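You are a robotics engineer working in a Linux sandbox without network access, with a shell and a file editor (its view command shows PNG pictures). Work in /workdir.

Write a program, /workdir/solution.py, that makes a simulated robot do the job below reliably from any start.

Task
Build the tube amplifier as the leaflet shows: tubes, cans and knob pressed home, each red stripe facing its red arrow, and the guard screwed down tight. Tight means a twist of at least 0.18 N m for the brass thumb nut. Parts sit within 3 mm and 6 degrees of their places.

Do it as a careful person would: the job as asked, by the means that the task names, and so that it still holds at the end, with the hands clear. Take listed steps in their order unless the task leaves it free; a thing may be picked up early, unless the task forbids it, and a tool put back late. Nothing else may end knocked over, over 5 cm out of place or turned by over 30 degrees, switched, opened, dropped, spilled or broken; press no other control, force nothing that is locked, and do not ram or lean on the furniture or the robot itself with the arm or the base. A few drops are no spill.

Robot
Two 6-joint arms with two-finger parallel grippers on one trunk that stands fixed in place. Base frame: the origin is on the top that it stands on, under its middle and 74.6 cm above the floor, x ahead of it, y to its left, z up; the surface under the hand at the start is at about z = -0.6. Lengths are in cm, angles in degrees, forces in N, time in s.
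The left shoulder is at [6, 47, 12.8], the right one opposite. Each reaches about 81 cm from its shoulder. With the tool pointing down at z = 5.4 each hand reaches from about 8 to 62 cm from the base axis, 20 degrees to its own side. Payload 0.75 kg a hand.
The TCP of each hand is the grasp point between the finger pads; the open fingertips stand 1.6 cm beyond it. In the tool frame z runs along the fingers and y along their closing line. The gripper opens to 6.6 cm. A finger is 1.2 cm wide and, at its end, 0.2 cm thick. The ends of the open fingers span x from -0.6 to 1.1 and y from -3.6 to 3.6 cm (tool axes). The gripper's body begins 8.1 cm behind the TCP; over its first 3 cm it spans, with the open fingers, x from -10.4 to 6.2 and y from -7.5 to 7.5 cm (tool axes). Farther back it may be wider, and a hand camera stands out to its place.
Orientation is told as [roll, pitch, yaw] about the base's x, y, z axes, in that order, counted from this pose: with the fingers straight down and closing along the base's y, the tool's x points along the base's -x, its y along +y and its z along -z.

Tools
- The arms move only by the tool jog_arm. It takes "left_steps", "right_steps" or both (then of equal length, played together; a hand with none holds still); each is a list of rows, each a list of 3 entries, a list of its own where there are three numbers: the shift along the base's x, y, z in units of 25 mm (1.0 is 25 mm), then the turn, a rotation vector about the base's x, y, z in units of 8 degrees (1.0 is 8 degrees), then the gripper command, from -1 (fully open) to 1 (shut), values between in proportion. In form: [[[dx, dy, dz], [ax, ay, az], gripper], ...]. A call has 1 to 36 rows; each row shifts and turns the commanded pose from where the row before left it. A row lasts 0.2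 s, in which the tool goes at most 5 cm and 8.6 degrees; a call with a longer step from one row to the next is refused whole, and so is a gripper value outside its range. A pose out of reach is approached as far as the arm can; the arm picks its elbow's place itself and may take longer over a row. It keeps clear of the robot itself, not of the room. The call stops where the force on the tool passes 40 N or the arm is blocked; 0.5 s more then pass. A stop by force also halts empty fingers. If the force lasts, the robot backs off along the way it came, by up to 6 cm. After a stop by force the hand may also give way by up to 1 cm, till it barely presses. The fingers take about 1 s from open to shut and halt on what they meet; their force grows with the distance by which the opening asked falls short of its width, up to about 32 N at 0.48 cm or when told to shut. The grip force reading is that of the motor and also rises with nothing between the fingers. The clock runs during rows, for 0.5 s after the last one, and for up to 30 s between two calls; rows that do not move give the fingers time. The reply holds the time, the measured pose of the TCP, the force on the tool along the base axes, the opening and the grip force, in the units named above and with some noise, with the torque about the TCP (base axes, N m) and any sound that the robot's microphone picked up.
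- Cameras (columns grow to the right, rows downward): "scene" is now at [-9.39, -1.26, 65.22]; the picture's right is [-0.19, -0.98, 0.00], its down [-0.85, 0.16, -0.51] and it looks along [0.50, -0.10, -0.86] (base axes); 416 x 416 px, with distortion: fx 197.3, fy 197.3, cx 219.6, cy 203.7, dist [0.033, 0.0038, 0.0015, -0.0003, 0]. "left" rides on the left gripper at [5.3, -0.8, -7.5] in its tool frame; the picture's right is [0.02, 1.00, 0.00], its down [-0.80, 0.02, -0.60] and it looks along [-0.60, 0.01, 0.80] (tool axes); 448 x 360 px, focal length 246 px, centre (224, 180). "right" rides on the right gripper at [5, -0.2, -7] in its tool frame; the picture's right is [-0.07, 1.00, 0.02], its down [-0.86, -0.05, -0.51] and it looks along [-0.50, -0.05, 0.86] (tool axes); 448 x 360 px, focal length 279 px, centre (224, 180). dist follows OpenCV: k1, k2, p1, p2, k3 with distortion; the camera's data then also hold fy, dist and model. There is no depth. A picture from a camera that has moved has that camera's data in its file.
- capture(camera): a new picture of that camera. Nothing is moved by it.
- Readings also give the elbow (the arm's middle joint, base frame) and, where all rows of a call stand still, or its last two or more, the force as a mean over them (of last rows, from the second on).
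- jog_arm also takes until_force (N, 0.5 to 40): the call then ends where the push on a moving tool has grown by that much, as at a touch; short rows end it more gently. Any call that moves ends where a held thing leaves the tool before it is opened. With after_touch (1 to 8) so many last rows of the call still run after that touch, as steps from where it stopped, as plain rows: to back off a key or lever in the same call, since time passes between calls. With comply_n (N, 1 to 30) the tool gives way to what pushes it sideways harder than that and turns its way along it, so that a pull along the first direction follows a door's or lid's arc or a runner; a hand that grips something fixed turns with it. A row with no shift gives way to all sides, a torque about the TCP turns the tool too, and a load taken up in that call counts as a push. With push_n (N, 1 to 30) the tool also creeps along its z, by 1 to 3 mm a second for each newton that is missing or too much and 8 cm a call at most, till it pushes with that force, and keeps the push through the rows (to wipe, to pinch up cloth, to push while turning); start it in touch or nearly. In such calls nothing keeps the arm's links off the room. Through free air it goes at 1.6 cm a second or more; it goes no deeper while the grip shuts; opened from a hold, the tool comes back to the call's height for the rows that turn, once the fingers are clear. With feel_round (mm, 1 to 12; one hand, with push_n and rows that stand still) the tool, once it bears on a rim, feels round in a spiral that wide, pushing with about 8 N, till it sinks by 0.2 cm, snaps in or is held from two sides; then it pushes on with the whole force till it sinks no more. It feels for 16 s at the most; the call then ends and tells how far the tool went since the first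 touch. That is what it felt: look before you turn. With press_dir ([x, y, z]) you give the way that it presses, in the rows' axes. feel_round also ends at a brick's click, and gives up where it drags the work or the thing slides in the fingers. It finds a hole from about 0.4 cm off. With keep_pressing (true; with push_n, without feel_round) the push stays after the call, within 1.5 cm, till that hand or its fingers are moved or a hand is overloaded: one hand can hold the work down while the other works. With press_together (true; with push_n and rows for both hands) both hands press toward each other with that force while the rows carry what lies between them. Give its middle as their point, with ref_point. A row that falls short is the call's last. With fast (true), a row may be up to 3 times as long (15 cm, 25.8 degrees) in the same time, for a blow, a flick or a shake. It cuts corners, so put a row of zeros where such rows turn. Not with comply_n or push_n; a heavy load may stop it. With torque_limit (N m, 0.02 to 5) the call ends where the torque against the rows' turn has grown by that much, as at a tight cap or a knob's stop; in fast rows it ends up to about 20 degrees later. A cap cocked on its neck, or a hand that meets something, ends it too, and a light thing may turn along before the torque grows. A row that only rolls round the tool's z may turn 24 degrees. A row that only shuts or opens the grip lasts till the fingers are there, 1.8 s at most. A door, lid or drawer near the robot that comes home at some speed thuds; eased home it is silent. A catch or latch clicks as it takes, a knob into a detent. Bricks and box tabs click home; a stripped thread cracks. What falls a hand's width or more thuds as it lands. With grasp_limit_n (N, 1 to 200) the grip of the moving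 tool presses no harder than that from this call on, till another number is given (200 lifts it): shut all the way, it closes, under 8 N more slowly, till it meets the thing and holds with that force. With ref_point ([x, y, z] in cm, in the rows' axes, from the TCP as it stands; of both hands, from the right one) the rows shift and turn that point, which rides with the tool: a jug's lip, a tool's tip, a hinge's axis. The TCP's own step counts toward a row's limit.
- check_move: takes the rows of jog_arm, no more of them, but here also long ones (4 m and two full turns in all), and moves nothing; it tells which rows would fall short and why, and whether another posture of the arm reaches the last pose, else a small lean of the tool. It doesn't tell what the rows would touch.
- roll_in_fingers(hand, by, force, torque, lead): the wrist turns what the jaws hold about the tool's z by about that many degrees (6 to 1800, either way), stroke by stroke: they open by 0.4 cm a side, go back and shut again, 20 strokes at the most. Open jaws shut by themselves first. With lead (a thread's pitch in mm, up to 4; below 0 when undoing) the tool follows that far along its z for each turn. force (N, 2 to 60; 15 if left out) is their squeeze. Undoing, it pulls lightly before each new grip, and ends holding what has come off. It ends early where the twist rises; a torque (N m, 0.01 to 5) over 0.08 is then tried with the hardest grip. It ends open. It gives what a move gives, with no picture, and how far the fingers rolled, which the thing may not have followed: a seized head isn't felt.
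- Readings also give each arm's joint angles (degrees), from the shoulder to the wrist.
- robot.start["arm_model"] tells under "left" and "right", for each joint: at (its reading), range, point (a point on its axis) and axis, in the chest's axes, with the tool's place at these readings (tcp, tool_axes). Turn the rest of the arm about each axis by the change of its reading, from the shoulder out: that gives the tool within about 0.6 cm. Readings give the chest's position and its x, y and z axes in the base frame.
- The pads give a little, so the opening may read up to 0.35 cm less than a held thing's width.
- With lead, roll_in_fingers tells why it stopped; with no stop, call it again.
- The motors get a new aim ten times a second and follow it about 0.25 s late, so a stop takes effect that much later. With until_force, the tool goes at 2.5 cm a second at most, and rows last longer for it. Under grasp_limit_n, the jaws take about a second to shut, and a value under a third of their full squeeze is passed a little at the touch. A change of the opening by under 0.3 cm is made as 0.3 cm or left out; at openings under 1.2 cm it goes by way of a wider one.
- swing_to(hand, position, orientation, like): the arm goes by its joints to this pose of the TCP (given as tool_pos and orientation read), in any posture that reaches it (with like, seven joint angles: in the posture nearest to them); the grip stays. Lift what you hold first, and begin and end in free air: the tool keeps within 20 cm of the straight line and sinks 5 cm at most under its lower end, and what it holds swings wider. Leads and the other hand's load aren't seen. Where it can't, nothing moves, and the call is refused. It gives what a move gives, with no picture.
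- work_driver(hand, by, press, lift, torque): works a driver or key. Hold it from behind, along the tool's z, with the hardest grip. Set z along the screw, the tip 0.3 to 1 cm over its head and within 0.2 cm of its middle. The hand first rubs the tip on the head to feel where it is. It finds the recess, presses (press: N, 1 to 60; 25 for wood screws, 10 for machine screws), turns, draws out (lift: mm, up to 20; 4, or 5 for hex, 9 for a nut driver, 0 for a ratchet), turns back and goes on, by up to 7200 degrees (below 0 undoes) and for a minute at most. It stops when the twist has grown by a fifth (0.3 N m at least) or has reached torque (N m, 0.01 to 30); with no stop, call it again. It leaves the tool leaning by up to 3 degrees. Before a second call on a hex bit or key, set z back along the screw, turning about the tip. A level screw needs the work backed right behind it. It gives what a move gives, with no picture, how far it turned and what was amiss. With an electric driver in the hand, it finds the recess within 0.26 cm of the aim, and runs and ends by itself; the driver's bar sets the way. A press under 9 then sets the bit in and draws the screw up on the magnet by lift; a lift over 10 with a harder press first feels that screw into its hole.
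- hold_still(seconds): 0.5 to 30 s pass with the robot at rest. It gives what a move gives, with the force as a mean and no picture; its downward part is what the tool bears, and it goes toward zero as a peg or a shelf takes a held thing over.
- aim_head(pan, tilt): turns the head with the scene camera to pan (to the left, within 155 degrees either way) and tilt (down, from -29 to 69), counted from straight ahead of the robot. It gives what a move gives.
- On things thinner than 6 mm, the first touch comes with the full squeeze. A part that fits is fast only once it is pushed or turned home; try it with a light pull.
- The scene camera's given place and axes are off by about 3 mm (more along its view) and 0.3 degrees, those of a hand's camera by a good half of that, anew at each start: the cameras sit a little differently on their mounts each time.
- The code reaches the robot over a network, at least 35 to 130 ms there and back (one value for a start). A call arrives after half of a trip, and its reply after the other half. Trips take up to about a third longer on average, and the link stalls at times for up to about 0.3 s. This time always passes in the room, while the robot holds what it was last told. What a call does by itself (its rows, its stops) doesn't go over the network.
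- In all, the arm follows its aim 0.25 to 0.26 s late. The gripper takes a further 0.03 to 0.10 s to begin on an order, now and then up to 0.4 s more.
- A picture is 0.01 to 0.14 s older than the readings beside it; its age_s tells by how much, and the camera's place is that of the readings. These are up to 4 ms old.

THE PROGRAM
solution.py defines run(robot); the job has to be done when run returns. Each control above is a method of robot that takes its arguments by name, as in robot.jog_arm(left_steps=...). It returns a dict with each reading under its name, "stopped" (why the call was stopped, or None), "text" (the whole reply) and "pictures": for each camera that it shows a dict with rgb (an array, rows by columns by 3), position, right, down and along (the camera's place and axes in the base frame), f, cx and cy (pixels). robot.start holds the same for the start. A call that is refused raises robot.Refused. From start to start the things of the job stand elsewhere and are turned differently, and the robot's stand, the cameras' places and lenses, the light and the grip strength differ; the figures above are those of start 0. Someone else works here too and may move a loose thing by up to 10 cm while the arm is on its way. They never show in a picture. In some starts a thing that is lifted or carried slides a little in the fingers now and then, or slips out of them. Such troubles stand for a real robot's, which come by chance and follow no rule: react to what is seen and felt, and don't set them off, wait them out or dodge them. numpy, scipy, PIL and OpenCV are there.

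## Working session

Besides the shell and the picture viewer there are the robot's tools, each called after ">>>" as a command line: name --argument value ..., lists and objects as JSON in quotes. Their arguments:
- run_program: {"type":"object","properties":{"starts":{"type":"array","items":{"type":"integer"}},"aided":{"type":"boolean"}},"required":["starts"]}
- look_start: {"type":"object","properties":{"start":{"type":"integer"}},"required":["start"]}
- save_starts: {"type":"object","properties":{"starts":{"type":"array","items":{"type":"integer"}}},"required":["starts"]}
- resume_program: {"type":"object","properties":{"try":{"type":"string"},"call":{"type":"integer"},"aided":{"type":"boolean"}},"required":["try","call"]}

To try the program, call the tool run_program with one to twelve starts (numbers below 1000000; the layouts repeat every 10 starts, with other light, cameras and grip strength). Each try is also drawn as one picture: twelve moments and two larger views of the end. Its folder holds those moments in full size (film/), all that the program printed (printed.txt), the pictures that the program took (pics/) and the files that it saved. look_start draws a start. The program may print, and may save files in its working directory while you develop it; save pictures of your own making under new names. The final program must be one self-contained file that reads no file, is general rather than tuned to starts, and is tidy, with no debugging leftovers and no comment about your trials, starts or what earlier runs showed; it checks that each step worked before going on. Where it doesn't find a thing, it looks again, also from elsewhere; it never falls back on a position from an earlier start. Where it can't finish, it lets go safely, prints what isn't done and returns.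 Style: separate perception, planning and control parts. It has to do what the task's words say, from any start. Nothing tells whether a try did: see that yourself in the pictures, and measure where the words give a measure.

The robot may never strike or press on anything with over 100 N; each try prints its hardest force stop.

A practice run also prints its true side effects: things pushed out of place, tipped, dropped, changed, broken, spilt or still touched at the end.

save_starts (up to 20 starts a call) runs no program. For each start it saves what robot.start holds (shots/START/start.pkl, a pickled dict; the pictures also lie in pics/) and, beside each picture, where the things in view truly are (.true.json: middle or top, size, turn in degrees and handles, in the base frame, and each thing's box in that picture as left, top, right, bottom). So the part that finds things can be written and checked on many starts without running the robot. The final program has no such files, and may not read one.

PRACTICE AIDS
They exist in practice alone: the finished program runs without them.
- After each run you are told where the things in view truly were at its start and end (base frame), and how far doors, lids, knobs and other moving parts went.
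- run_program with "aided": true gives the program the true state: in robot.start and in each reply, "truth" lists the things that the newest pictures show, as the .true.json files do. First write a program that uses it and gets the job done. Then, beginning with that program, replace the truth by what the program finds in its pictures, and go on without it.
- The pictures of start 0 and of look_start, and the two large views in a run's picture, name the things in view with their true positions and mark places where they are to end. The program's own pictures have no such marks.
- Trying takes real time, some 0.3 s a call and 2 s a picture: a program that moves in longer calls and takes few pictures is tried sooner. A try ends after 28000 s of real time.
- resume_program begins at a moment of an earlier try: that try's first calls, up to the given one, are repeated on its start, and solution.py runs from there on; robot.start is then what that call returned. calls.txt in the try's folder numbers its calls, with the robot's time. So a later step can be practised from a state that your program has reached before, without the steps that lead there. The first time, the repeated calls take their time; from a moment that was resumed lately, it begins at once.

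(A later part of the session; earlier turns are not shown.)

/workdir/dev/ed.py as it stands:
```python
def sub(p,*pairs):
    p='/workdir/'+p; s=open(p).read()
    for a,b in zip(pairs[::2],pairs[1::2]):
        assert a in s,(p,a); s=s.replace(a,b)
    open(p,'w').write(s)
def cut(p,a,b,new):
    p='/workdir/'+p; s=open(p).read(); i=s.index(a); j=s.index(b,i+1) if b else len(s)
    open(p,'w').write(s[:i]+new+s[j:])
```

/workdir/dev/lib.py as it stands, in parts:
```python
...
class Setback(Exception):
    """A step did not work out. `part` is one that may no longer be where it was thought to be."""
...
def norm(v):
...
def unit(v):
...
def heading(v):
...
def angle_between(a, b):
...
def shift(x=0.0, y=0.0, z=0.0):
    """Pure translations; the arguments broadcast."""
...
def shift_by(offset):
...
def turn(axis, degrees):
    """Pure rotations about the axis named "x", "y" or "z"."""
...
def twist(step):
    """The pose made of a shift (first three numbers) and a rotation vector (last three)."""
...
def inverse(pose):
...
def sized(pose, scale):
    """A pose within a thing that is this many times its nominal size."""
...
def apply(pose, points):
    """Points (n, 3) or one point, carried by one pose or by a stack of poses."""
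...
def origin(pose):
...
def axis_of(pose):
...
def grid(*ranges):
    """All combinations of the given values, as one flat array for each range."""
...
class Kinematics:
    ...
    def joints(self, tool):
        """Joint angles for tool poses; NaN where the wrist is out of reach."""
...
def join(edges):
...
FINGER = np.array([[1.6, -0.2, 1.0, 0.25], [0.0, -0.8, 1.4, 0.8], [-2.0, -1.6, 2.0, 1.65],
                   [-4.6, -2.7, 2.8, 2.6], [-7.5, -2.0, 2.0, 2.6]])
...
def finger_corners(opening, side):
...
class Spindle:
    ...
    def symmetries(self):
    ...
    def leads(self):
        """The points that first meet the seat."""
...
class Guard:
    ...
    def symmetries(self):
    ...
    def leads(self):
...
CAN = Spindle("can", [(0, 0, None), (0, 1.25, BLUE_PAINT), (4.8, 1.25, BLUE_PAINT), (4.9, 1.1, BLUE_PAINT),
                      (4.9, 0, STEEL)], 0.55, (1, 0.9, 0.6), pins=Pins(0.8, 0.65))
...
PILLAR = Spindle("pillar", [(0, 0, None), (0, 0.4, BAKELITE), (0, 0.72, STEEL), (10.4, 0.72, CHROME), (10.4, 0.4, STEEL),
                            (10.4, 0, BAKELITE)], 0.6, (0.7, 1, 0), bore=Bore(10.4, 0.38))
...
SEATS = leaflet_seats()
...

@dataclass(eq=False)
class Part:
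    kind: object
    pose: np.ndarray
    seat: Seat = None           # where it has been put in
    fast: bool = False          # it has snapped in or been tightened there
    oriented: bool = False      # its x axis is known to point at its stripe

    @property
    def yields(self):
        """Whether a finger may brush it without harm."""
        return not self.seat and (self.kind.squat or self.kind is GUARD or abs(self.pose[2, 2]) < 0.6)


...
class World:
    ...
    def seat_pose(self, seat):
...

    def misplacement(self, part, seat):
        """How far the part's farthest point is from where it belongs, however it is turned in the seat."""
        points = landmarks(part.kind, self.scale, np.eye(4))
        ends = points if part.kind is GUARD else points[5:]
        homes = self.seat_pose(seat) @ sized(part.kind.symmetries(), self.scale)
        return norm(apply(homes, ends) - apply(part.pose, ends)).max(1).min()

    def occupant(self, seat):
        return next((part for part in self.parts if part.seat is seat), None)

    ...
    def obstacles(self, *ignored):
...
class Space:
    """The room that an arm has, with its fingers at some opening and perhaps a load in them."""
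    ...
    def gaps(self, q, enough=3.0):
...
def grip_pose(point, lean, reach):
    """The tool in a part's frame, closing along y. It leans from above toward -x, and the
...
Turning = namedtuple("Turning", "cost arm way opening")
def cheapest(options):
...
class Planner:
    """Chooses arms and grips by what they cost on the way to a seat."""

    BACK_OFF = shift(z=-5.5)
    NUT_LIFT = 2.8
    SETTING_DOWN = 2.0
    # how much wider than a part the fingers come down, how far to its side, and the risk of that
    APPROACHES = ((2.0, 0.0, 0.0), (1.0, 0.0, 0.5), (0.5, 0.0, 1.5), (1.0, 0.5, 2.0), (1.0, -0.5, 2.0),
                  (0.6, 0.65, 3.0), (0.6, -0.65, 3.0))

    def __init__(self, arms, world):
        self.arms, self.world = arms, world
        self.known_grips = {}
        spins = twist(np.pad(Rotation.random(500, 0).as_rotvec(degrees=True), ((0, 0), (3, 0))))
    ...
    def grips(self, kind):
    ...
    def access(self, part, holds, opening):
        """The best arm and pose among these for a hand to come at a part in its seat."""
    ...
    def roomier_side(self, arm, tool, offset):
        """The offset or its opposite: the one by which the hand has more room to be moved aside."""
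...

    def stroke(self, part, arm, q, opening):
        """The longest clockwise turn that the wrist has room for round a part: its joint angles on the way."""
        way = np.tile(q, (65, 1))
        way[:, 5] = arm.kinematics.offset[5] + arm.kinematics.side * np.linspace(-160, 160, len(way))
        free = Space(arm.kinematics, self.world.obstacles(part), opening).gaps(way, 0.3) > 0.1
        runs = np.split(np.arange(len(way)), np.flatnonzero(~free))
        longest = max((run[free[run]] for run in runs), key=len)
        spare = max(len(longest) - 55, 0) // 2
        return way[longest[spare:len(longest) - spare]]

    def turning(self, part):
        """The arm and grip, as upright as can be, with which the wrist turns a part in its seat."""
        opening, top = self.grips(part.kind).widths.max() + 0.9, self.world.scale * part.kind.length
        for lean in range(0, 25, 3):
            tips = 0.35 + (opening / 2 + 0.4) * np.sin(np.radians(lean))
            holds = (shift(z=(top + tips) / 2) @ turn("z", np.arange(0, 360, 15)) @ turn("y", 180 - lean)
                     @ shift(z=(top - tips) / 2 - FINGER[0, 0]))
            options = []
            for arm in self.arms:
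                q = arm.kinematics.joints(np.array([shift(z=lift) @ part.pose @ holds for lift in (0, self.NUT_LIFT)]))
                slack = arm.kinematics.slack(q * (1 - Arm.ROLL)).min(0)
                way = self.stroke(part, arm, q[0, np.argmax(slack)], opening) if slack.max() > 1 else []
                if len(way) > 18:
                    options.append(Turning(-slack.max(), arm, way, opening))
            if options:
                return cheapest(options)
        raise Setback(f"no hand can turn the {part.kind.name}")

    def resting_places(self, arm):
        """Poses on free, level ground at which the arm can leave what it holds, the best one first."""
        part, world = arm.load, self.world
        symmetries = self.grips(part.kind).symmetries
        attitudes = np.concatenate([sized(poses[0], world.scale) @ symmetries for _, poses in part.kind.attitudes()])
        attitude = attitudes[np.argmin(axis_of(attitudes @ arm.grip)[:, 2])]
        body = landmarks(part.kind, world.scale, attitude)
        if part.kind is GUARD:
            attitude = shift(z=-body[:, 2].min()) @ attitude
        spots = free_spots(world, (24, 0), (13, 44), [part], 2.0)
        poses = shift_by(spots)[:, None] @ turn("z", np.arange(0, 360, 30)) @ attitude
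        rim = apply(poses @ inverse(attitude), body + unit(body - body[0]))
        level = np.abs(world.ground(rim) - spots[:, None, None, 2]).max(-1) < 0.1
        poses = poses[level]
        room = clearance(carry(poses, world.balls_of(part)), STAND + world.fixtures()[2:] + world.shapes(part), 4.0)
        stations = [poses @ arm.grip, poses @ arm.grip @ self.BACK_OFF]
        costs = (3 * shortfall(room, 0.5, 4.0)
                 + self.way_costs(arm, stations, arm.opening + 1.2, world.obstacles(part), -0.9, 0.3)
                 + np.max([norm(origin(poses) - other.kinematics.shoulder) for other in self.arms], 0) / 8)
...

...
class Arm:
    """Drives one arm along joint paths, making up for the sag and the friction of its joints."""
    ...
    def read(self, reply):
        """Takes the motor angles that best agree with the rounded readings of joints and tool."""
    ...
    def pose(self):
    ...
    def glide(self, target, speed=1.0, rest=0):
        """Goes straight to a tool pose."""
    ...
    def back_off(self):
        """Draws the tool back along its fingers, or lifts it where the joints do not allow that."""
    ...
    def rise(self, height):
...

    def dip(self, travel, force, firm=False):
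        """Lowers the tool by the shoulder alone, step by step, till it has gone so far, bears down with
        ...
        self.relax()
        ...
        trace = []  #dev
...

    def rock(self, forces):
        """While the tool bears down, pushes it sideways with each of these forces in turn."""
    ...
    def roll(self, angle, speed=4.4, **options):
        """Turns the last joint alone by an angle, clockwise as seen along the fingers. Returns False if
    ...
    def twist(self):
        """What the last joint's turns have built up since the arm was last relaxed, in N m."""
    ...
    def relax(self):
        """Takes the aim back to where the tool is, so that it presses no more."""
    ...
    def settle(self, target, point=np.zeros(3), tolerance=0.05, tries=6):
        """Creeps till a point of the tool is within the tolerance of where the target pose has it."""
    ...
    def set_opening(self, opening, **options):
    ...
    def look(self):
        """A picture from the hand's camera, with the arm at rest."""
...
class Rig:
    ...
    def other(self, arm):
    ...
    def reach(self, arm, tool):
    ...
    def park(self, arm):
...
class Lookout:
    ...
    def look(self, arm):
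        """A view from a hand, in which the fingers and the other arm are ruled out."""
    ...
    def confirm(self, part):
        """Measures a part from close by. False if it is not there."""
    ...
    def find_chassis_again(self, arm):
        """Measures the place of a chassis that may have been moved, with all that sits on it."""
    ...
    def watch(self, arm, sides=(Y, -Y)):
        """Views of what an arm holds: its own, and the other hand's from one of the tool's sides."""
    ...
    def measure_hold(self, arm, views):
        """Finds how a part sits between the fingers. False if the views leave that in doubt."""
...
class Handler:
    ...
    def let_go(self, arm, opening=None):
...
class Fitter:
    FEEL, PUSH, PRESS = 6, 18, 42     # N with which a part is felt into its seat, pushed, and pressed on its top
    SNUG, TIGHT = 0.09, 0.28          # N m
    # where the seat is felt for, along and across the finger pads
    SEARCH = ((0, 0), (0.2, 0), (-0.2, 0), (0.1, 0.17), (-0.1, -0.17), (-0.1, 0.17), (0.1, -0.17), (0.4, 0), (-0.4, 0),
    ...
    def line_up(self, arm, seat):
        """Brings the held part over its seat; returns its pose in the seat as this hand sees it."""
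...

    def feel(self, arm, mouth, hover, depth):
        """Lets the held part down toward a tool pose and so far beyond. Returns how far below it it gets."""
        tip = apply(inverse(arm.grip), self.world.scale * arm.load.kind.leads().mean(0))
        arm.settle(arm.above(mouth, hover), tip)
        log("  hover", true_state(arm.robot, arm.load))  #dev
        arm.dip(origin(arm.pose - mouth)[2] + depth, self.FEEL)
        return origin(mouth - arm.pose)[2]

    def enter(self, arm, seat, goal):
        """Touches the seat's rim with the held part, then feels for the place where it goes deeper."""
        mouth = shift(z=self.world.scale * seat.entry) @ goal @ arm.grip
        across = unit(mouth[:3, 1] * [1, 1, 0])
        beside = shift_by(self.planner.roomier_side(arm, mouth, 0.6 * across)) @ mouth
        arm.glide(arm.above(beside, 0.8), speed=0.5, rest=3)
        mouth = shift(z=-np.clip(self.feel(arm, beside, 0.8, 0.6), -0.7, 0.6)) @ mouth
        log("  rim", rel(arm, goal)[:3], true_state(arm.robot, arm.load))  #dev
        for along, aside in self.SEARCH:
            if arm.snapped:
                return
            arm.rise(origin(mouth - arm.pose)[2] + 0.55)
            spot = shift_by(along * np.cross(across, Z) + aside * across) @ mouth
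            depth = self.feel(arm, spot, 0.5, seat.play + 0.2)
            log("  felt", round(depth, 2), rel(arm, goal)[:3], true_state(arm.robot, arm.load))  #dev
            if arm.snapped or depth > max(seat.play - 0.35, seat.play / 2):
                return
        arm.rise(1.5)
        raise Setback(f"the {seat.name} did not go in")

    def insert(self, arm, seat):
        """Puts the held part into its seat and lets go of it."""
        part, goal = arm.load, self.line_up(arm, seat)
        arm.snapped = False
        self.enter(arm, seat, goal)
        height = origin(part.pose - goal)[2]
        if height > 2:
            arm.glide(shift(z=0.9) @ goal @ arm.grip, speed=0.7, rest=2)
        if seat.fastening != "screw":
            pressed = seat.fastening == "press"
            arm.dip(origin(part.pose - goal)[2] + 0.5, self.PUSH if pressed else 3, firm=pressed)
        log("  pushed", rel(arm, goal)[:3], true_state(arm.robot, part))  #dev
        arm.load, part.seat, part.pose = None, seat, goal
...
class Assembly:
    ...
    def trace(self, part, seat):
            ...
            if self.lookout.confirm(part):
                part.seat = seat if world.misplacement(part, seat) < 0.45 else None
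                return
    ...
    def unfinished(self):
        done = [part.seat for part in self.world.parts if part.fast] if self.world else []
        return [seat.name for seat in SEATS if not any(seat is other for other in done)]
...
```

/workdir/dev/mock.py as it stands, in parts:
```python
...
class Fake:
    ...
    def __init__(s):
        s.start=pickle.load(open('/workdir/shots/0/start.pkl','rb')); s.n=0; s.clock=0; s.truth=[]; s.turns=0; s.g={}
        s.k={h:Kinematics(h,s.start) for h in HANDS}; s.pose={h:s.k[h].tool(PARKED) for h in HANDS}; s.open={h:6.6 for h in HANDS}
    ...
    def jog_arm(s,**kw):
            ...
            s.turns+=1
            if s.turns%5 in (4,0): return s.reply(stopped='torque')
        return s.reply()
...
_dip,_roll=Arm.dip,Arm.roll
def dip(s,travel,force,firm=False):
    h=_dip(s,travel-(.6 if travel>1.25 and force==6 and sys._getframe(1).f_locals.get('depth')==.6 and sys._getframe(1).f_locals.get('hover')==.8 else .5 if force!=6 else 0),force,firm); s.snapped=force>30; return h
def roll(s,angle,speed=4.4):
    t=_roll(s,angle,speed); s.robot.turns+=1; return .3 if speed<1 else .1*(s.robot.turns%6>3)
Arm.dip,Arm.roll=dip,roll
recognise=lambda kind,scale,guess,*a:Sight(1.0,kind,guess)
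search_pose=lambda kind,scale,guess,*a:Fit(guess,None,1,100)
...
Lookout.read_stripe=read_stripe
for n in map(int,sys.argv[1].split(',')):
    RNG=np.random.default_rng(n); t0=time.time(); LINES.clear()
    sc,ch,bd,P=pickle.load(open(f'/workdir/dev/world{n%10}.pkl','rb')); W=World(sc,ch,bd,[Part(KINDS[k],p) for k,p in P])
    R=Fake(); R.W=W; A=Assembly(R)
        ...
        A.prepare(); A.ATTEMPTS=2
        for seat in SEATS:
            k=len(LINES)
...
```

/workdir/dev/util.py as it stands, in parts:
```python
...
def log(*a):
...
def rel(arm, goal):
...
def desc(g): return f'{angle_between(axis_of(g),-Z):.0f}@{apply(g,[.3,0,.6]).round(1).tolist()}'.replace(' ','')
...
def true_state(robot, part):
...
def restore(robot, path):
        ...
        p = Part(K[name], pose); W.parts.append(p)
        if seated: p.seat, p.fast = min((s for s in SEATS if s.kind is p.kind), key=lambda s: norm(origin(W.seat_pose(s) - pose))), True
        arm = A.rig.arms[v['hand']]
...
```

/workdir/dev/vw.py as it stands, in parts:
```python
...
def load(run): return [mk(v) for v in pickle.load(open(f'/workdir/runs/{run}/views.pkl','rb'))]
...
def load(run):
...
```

```bash
cd /workdir && cat > /tmp/p.py <<'EOF'
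import sys; sys.path.insert(0,'/workdir/dev')
from ed import *
sub('src/26_world.py',
'''    fast: bool = False          # it has snapped in or been tightened there
''','''    snapped: bool = False       # it has been heard to snap in there
    home: bool = False          # it has been made sure to be home there
''',
'''@dataclass(eq=False)
class Part:''','''# how far a part's foot is beside and above its place, and by how much the part leans
Misfit = namedtuple("Misfit", "aside above lean")


@dataclass(eq=False)
class Part:''')
cut('src/26_world.py','    def misplacement(','    def occupant(','''    def misfit(self, part, seat):
        """How a part sits in a seat, however it is turned there."""
        poses = inverse(self.seat_pose(seat)) @ part.pose @ sized(part.kind.symmetries(), self.scale)
        feet = self.scale * part.kind.leads() * [1, 1, 0]
        offsets, leans = apply(poses, feet) - feet, angle_between(axis_of(poses), Z)
        best = np.argmin(norm(offsets).max(1) + leans / 30)
        return Misfit(norm(offsets[best, :, :2]).max(), offsets[best, :, 2].max(), leans[best])

    def has_entered(self, part, seat):
        aside, above, lean = self.misfit(part, seat)
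        return aside < 0.6 and above < min(seat.entry - 0.2, 1.0) and lean < 20

''')
cut('src/52_grasps.py','    def stroke(','    def resting_places(','''    def stroke(self, part, arm, q, opening):
        """The longest clockwise turn of the wrist round a part for which there is room and in which the
        pads stay nearly upright: its joint angles on the way."""
        way = np.tile(q, (65, 1))
        way[:, 5] = arm.kinematics.offset[5] + arm.kinematics.side * np.linspace(-160, 160, len(way))
        tools = arm.kinematics.tool(way)
        skew = np.abs(angle_between(tools[:, :3, 1], Z) - 90)
        free = Space(arm.kinematics, self.world.obstacles(part), opening).gaps(way, 0.3) > 0.1
        free &= (skew < max(5, 0.45 * skew.max())) & (np.arange(len(way)) < 60)
        runs = np.split(np.arange(len(way)), np.flatnonzero(~free))
        return way[max((run[free[run]] for run in runs), key=len)[-55:]]

    def turning(self, part):
        """The arm and grip, as upright as can be, with which the wrist turns a part in its seat."""
        opening, top = self.grips(part.kind).widths.max() + 0.9, self.world.scale * part.kind.length
        for lean in np.arange(0, 25, 1.5):
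            depth = 0.95 - 0.012 * lean
            holds = (shift(z=top - depth / 2) @ turn("z", np.arange(0, 360, 15)) @ turn("y", 180 - lean)
                     @ shift(z=depth / 2 - FINGER[0, 0]))
            options = []
            for arm in self.arms:
                q = arm.kinematics.joints(self.world.seat_pose(part.seat) @ holds)
                slack = arm.kinematics.slack(q * (1 - Arm.ROLL))
                way = self.stroke(part, arm, q[np.argmax(slack)], opening) if slack.max() > 0.7 else []
                if len(way) > 8:
                    options.append(Turning(-slack.max(), arm, way, opening))
            if options:
                return cheapest(options)
        raise Setback(f"no hand can turn the {part.kind.name}")

''')
sub('src/52_grasps.py','    NUT_LIFT = 2.8\n','')
sub('src/85_fitting.py',
'''    FEEL, PUSH, PRESS = 6, 18, 42     # N with which a part is felt into its seat, pushed, and pressed on its top
    SNUG, TIGHT = 0.09, 0.28          # N m
''','''    TOUCH, FEEL, PUSH, PRESS = 3, 6, 22, 33     # N: a part is let down, felt into its seat, pushed, pressed on its top
    ROCKING = 6.5                               # N sideways, to settle a can level
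    SNUG, ENOUGH, TIGHT = 0.15, 0.24, 0.31      # N m
    PITCH = 0.09
''')
cut('src/85_fitting.py','    def feel(',None,'''    def feel(self, arm, mouth, hover, depth):
        """Lets the held part down toward a tool pose and so far beyond. Returns how far below it it gets."""
        kind = arm.load.kind
        arm.settle(arm.above(mouth, hover), apply(inverse(arm.grip), self.world.scale * kind.leads().mean(0)))
        log("  hover", true_state(arm.robot, arm.load))  #dev
        arm.dip(origin(arm.pose - mouth)[2] + depth, self.TOUCH + 1 if kind is PILLAR else self.FEEL)
        return origin(mouth - arm.pose)[2]

    def find_rim(self, arm, mouth):
        """The tool's pose at the seat's mouth, at the height at which the held part touches the rim.
        A pillar would only tip over the end of its rod, so it is not tried."""
        if arm.load.kind is PILLAR:
            arm.glide(arm.above(mouth, 0.6), speed=0.5, rest=3)
            return mouth
        beside = shift_by(self.planner.roomier_side(arm, mouth, 0.6 * unit(mouth[:3, 1] * [1, 1, 0]))) @ mouth
        arm.glide(arm.above(beside, 0.8), speed=0.5, rest=3)
        return shift(z=-np.clip(self.feel(arm, beside, 0.8, 0.6), -0.7, 0.6)) @ mouth

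    def enter(self, arm, seat, goal):
        """Feels for the place where the held part goes deeper than the seat's rim; returns the way there
        from where the seat was thought to be."""
        mouth = self.find_rim(arm, shift(z=self.world.scale * seat.entry) @ goal @ arm.grip)
        across = unit(mouth[:3, 1] * [1, 1, 0])
        log("  rim", rel(arm, goal)[:3], true_state(arm.robot, arm.load))  #dev
        for along, aside in self.SEARCH:
            offset = shift_by(along * np.cross(across, Z) + aside * across)
            if arm.snapped:
                return offset
            arm.rise(origin(mouth - arm.pose)[2] + 0.55)
            depth = self.feel(arm, offset @ mouth, 0.5, seat.play + 0.2)
            log("  felt", round(depth, 2), rel(arm, goal)[:3], true_state(arm.robot, arm.load))  #dev
            if depth > max(seat.play - 0.35, seat.play / 2):
                if seat.kind is not PILLAR or not self.has_tipped(arm):
                    return offset
                break
        arm.rise(origin(mouth - arm.pose)[2] + 1.5)
        raise Setback(f"the {seat.name} did not go in")

    def has_tipped(self, arm):
        """Looks whether the held part has turned between the fingers since it was last measured."""
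        grip = arm.grip
        arm.relax()
        self.lookout.measure_hold(arm, self.lookout.watch(arm))
        self.rig.park(self.rig.other(arm))
        if angle_between(grip[2, :3], arm.grip[2, :3]) > 5:
            return True
        arm.grip, arm.load.pose = grip, arm.pose @ inverse(grip)
        return False

    def insert(self, arm, seat):
        """Puts the held part into its seat and lets go of it."""
        part, goal = arm.load, self.line_up(arm, seat)
        arm.snapped = False
        felt = self.enter(arm, seat, goal) @ goal
        if origin(part.pose - goal)[2] > 2:
            arm.glide(shift(z=0.9) @ felt @ arm.grip, speed=0.7, rest=2)
        if seat.fastening == "press":
            self.bear_down(arm, part, origin(part.pose - goal)[2] + 0.5, self.PUSH, [X])
        elif seat.fastening == "rest":
            arm.dip(origin(part.pose - goal)[2] + 0.5, self.TOUCH)
        log("  pushed", rel(arm, goal)[:3], true_state(arm.robot, part))  #dev
        arm.load, arm.snapped, part.seat, part.pose = None, False, seat, goal
        self.handler.let_go(arm)
        log("  released", true_state(arm.robot, part))  #dev

    def bear_down(self, arm, part, travel, force, ways):
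        """Pushes a part down till it snaps in. A can, which may snap in askew, is also rocked under the
        load, along these axes of the tool."""
        arm.dip(travel, force, firm=True)
        if part.kind is CAN:
            if arm.snapped:
                part.snapped, arm.snapped = True, False
                arm.dip(0.6, self.PUSH, firm=True)
            log("  unrocked", true_state(arm.robot, part))  #dev
            arm.rock([self.ROCKING * side * unit(arm.pose[:3, :3] @ way * [1, 1, 0])
                      for way in ways for side in (1, -1, 1, -1)])
        part.snapped, arm.snapped = part.snapped or arm.snapped, False

    def secure(self, part):
        """Makes sure that a part in its seat is home, by the means that the seat calls for."""
        means = {"press": self.press_home, "rest": self.rests_well, "screw": self.screw_down}
        part.home = means[part.seat.fastening](part)
        if not part.home:
            raise Setback(f"the {part.seat.name} is not home", part)

    def rests_well(self, part, height=0.6):
        """Looks whether a part stands upright in its seat, less than this height above its place."""
        if not self.lookout.confirm(part) or not self.world.has_entered(part, part.seat):
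            raise Setback(f"the {part.seat.name} is not in its seat", part)
        misfit = self.world.misfit(part, part.seat)
        log("  misfit", np.array(misfit), true_state(self.rig.robot, part))  #dev
        return misfit.above < height and misfit.lean < 4.2

    def press_home(self, part):
        """True once the part has snapped in, or is seen to be home after the hardest press."""
        for _ in range(2):
            if not part.snapped or part.kind is CAN and not self.rests_well(part):
                self.press_top(part)
            else:
                return True
        return self.rests_well(part, 0.6 if part.snapped else 0.25)

    def press_top(self, part):
        """Presses on a part's top with the fingertips."""
        top = self.world.scale * (part.kind.length - (0.15 if part.kind.wires else 0)) * Z
        holds = np.concatenate([turn("z", np.arange(0, 360, 15)) @ grip_pose(top, lean, 0) for lean in range(-30, 31, 5)])
        part.pose = self.world.seat_pose(part.seat)
        pick = self.planner.access(part, holds, 0.8)
        if np.isinf(pick.cost):
            raise Setback(f"no hand can get at the {part.seat.name}")
        arm, tool = pick.arm, part.pose @ pick.grip
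        log("  top", arm.hand, desc(pick.grip))  #dev
        self.rig.park(self.rig.other(arm))
        arm.set_opening(pick.opening)
        self.rig.reach(arm, tool @ shift(z=-2.4))
        tool = self.as_seen(arm, shift(z=0.4) @ tool)
        arm.glide(arm.above(tool, 0.9), speed=0.4, rest=3)
        arm.settle(arm.above(tool, 0.9), FINGER[0, 0] * Z, tolerance=0.08)
        self.bear_down(arm, part, 2.2, self.PUSH + 3 if part.snapped else self.PRESS, [X, Y])
        arm.back_off()
        log("  pressed", true_state(arm.robot, part))  #dev

    def as_seen(self, arm, tool):
        """A tool pose at the chassis, moved to where this hand's camera shows the chassis to be."""
        drift = self.lookout.drift(self.lookout.look(arm))
        if drift is None:
            self.rig.park(arm)
            self.lookout.find_chassis_again(arm)
            raise Setback("the chassis was not in its place")
        return shift_by(origin(drift @ tool - tool) * [1, 1, 0]) @ tool

    def straddle(self, part, turning):
        """Feels the height of a nut's top and puts the open fingers round it. Returns the tool's pose there."""
        _, arm, way, opening = turning
        tool, narrow = arm.kinematics.tool(way[len(way) // 2]), 1.3
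        self.rig.park(self.rig.other(arm))
        arm.set_opening(narrow)
        self.rig.reach(arm, arm.above(tool, 3.3))
        tool = self.as_seen(arm, tool)
        arm.glide(arm.above(tool, 2.3), speed=0.5, rest=3)
        arm.settle(arm.above(tool, 2.3), tolerance=0.1, tries=3)
        arm.dip(origin(arm.pose - tool)[2] - 0.4, self.TOUCH + 1)
        top = apply(self.world.seat_pose(part.seat), self.world.scale * part.kind.length * Z)
        height = apply(arm.pose, finger_corners(narrow, 1)[:4])[:, 2].min() - top[2]
        log("  straddle", arm.hand, len(way), round(angle_between(axis_of(tool), -Z)), round(height, 2), true_state(arm.robot, part))  #dev
        tool = shift(z=np.clip(height, -0.2, 0.9)) @ tool
        arm.rise(0.6)
        arm.set_opening(opening)
        arm.glide(tool, speed=0.5, rest=2)
        return tool

    def tighten(self, arm):
        """Turns the held nut on in small steps. True if it then stands a twist that counts as tight."""
        twists = [0.0] * 3
        arm.relax()
        while len(twists) < 14 and np.mean(twists[-3:]) < self.TIGHT:
            arm.roll(2.2, speed=0.5)
            twists.append((arm.twist() - arm.torque @ axis_of(arm.pose)) / 2)
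        log("      tw", np.array(twists[3:]))  #dev
        return np.mean(twists[-3:]) > self.ENOUGH

    def screw_down(self, part):
        """Runs a nut down its rod, stroke by stroke. True once it has proved tight under two grips in a row."""
        turning = self.planner.turning(part)
        _, arm, way, opening = turning
        first, span, proofs = self.straddle(part, turning), abs(way[-1, 5] - way[0, 5]), 0
        room = max(origin(first - arm.kinematics.tool(way[0]))[2], 0.0) + 0.05
        for turns in np.arange(0, 11, span / 360):
            arm.roll(arm.kinematics.side * (way[0, 5] - arm.q[5]))
            arm.relax()
            tool = shift(z=-min(self.PITCH * turns, room)) @ first
            tool = tool @ turn("z", heading((inverse(tool) @ arm.pose)[:3, 0]))
            arm.settle(tool, (FINGER[0, 0] - 0.5) * Z, tolerance=0.06, tries=3)
            arm.set_opening(0.0)
            if arm.opening < 1.5:
                break
            if proofs or not arm.roll(span, speed=2.2, torque_limit=self.SNUG):
                proofs = proofs + 1 if self.tighten(arm) else 0
            log("    turn", round(turns, 1), round(arm.twist(), 2), origin(arm.pose - tool), true_state(arm.robot, part), arm.robot.ch["yaw"])  #dev
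            arm.relax()
            if proofs == 2:
                break
            arm.set_opening(opening)
        arm.set_opening(opening)
        arm.rise(3.0)
        log("  screwed", true_state(arm.robot, part))  #dev
        return proofs == 2
''')
sub('src/90_assembly.py','part.seat = seat if world.misplacement(part, seat) < 0.45 else None','part.seat = seat if world.has_entered(part, seat) else None','if part.fast]','if part.home]')
EOF
python3 /tmp/p.py; grep -n "\.fast\|misplacement\|NUT_LIFT" src/*.py dev/util.py
sed -i 's/p.seat, p.fast =/p.seat, p.home =/' dev/util.py
cat > build.sh <<'EOF'
#!/bin/sh
# no arguments: the clean program; otherwise the debug lines stay and the given files are appended
cd /workdir
python3 - "$@" <<'PY'
import sys, glob
src=[open(f).read().strip('\n') for f in sorted(glob.glob('src/*.py'))]
text='\n\n\n'.join(src+[open(f).read().strip('\n') for f in sys.argv[1:]])+'\n'
if len(sys.argv)==1: text=''.join(l for l in text.splitlines(True) if not l.rstrip().endswith('#dev'))
open('solution.py','w').write(text)
open('dev/lib.py','w').write('\n\n\n'.join(src)+'\n')
compile(text,'solution.py','exec')
PY
EOF
cat > dev/e13.py <<'EOF'
_run = run
@guarded
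def run(robot):
    _run(robot); W = RIG[0].world
    log('END', robot.n, robot.clock, [s.name for s in SEATS if not (W.occupant(s) and W.occupant(s).home)])
EOF
python3 - <<'EOF'
import re
s=open('/workdir/dev/mock.py').read()
a=s.index('def dip(s'); b=s.index('recognise=lambda')
s=s[:a]+'''def dip(s,travel,force,firm=False):
    L=sys._getframe(1).f_locals
    h=_dip(s,travel-(.6 if L.get('hover')==.8 else 0 if 'hover' in L else 1.1 if 'narrow' in L else .5),force,firm); s.snapped=force>30; return h
Arm.dip=dip; Arm.twist=lambda s:.7
'''+s[b:]
s=s.replace("s.turns=0;","s.turns=0; s.ch=dict(yaw=0);").replace("if s.turns%5 in (4,0)","if s.turns%9==0")
open('/workdir/dev/mock.py','w').write(s)
EOF
./build.sh dev/util.py dev/e13.py; cd dev; (OMP_NUM_THREADS=1 python3 mock.py 0,1,2,3,4 & OMP_NUM_THREADS=1 python3 mock.py 5,6,7,8,9; wait)
```

```text
src/85_fitting.py:92:        if seat.fastening == "press":
src/85_fitting.py:94:        elif seat.fastening == "rest":
src/85_fitting.py:117:        part.home = means[part.seat.fastening](part)
dev/util.py:85:        if seated: p.seat, p.fast = min((s for s in SEATS if s.kind is p.kind), key=lambda s: norm(origin(W.seat_pose(s) - pose))), True
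5: caP3.7H.. caP2.8H.. laP3.3H... laP3.8H.. smP3.3H.. smP6.5H.. knP0.5.. piP1.0.. piP0.7.. guP0.4.. thP2.1..S['left', '55', '4'] thP1.0..S['right', '55', '0'] | 757 1551 cpu 29
6: caP4.9H.H.. caP5.2H.H.. laP4.7H.H... laP6.1H.H... smP5.6H.H.. smP7.2H.H.. knP0.8.. piP0.8.. piP0.9.. guP2.2.. thP1.0..S['left', '55', '0'] thP1.6..S['left', '55', '3'] | 825 1721 cpu 35
7: caP3.5H.. caP5.0H.. laP0.4.. laP4.6H.. smP3.0H.. smP3.3H.. knP2.5.. piP2.7H... piP0.8.. guP2.0.. thP1.1..S['left', '55', '0'] thP1.5..S['right', '55', '1']
   !the right arm could not go straight to its goal ['secure', 'screw_down', 'straddle', 'glide']
S['right', '55', '1']
   !the right arm could not go straight to its goal ['secure', 'screw_down', 'straddle', 'glide']
 | 699 1395 cpu 32
8: caP1.4. caP7.4H.. laP4.7H...H.H... laP4.8H.H... smP5.4H.. smP5.6H.H.. knP2.1.. piP0.8.. piP2.7H... guP3.2H.. thP2.2..S['right', '11', '10'] thP3.0DP1.1..S['left', '55', '0'] | 864 1762 cpu 41
9: caP4.9H.. caP3.8H.. laP3.6H... laP9.2H... smP3.0H.. smP3.0H.. knP1.0.. piP1.5.. piP0.8.. guP0.5.. thP3.1DP1.2..S['left', '55', '0'] thP1.1..S['right', '55', '0'] | 770 1582 cpu 31
0: caP3.5H.. caP3.8H.. laP2.4H... laP2.4H... smP2.7H.. smP4.6H.. knP2.5DP0.6.. piP0.7.. piP1.2.. guP0.4.. thP1.0..S['right', '55', '0'] thP1.7..S['right', '55', '5']
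   !the right arm could not go straight to its goal ['secure', 'screw_down', 'straddle', 'glide']
S['right', '55', '5']
   !the right arm could not go straight to its goal ['secure', 'screw_down', 'straddle', 'glide']
 | 727 1439 cpu 31
1: caP5.1H.H.. caP4.8H.H.. laP4.4H.H... laP4.8H.H... smP5.4H.H.. smP8.2H.H.. knP0.4.. piP1.4.. piP0.9.. guP1.6.. thP4.2DP2.2..S['left', '13', '9'] thP3.1DP1.1..S['left', '55', '0'] | 888 1774 cpu 40
2: caP5.3H.H.. caP6.1H.. laP5.2H.H... laP3.4H.. smP3.8H.. smP3.2H.. knP0.7.. piP1.8.. piP0.8.. guP1.9.. thP1.1..S['left', '55', '0'] thP1.5..S['right', '55', '0'] | 764 1583 cpu 33
3: caP4.7H.H.. caP6.9H.. laP4.3H.H... laP4.5H.H.. smP5.4H.H.. smP8.2H.H.. knP0.4.. piP0.8.. piP0.9.. guP0.5.. thP1.0..S['left', '55', '0'] thP1.2..S['left', '55', '0'] | 815 1694 cpu 35
4: caP5.6H.H.. caP6.6H.H.. laP3.2.. laP5.1H.H... smP5.4H.H.. smP5.6H.H.. knP0.5.. piP1.4.. piP0.8.. guP1.7.. thP3.0DP1.0..S['left', '55', '0'] thP2.5..S['left', '22', '6'] | 834 1702 cpu 37
```

```bash
cd /workdir && grep -B4 -A3 "straddle right 55 5" /tmp/mock/log0.txt | cut -c1-200 | head -20; cat > /tmp/d.py <<'EOF'
import sys; sys.argv=['x','0']
src=open('/workdir/dev/mock.py').read()
src=src.replace("for n in map(","""_g=Arm.glide
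def glide(s,t,*a,**k):
    try: _g(s,t,*a,**k)
    except Setback: sys.stdout.write(f'{s.q} {s.kinematics.joints(t)}\\n'); raise
Arm.glide=glide
for n in map(""").replace("for seat in SEATS:","for seat in SEATS[7:]:")
exec(src)
EOF
OMP_NUM_THREADS=1 python3 /tmp/d.py
```

```text
  felt 0.69 [0.03 0.05 0.43] 
  pushed [0.03 0.05 0.43] 
  released 
    dip 0:25/0 0:50/0 0:75/0  i 0 [0 0 0]
  straddle right 55 5 0.55 
SETBACK 716 0 the right arm could not go straight to its goal ['secure', 'screw_down', 'straddle', 'glide']
    dip 0:25/0 0:50/0 0:75/0  i 0 [0 0 0]
  straddle right 55 5 0.55 
SETBACK 726 0 the right arm could not go straight to its goal ['secure', 'screw_down', 'straddle', 'glide']
[ 53.75  46.14  22.07   0.23 105.11  -0.  ] [ 53.75  51.27  15.18   0.23 109.06   0.02]
[ 53.75  46.14  22.07   0.23 105.11   0.  ] [ 53.75  51.27  15.18   0.23 109.06   0.02]
0: piP0.7.. piP0.8.. guP0.4.. thP1.0..S['right', '55', '0'] thP1.7..S['right', '55', '5']
   !the right arm could not go straight to its goal ['secure', 'screw_down', 'straddle', 'glide', 'glide']
S['right', '55', '5']
   !the right arm could not go straight to its goal ['secure', 'screw_down', 'straddle', 'glide', 'glide']
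 | 275 538 cpu 8
```

```bash
cd /workdir && cat > /tmp/p.py <<'EOF'
import sys; sys.path.insert(0,'/workdir/dev')
from ed import *
sub('src/52_grasps.py','''                q = arm.kinematics.joints(self.world.seat_pose(part.seat) @ holds)
                slack = arm.kinematics.slack(q * (1 - Arm.ROLL))
                way = self.stroke(part, arm, q[np.argmax(slack)], opening) if slack.max() > 0.7 else []
''','''                q = arm.kinematics.joints(places[:, None] @ holds)
                slack = arm.kinematics.slack(q * (1 - Arm.ROLL)).min(0)
                way = self.stroke(part, arm, q[0, np.argmax(slack)], opening) if slack.max() > -0.3 else []
''','''        for lean in np.arange(0, 25, 1.5):
''','''        places = shift(*grid([0, -0.2, 0.2], [0, -0.2, 0.2], [0, 0.8])) @ self.world.seat_pose(part.seat)
        for lean in np.arange(0, 25, 1.5):
''')
EOF
python3 /tmp/p.py; ./build.sh dev/util.py dev/e13.py; sed -i "s/\['x','0'\]/['x','0,7,8,1,4,5']/" /tmp/d.py; OMP_NUM_THREADS=1 python3 /tmp/d.py
```

```text
0: piP0.7.. piP0.8.. guP0.4.. thP1.0..S['right', '55', '0'] thP1.7..S['right', '22', '6'] | 333 688 cpu 8
7: piP1.1.. piP0.8.. guP2.0.. thP1.1..S['left', '55', '0'] thP1.5..S['right', '55', '3'] | 327 729 cpu 9
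8: piP0.8.. piP1.4.. guP3.2H.. thP2.2..S['right', '11', '12'] thP3.0DP1.1..S['left', '55', '0'] | 367 736 cpu 13
1: piP0.9.. piP0.8.. guP1.6.. thP4.2DP2.2..S['left', '11', '10'] thP3.1DP1.1..S['left', '55', '0'] | 384 764 cpu 16
4: piP1.4.. piP0.8.. guP1.7.. thP3.0DP1.0..S['left', '55', '0'] thP2.5..S['left', '16', '7'] | 360 739 cpu 15
5: piP0.8.. piP0.7.. guP0.4.. thP2.1..S['left', '22', '6'] thP1.0..S['right', '55', '0'] | 338 714 cpu 10
```

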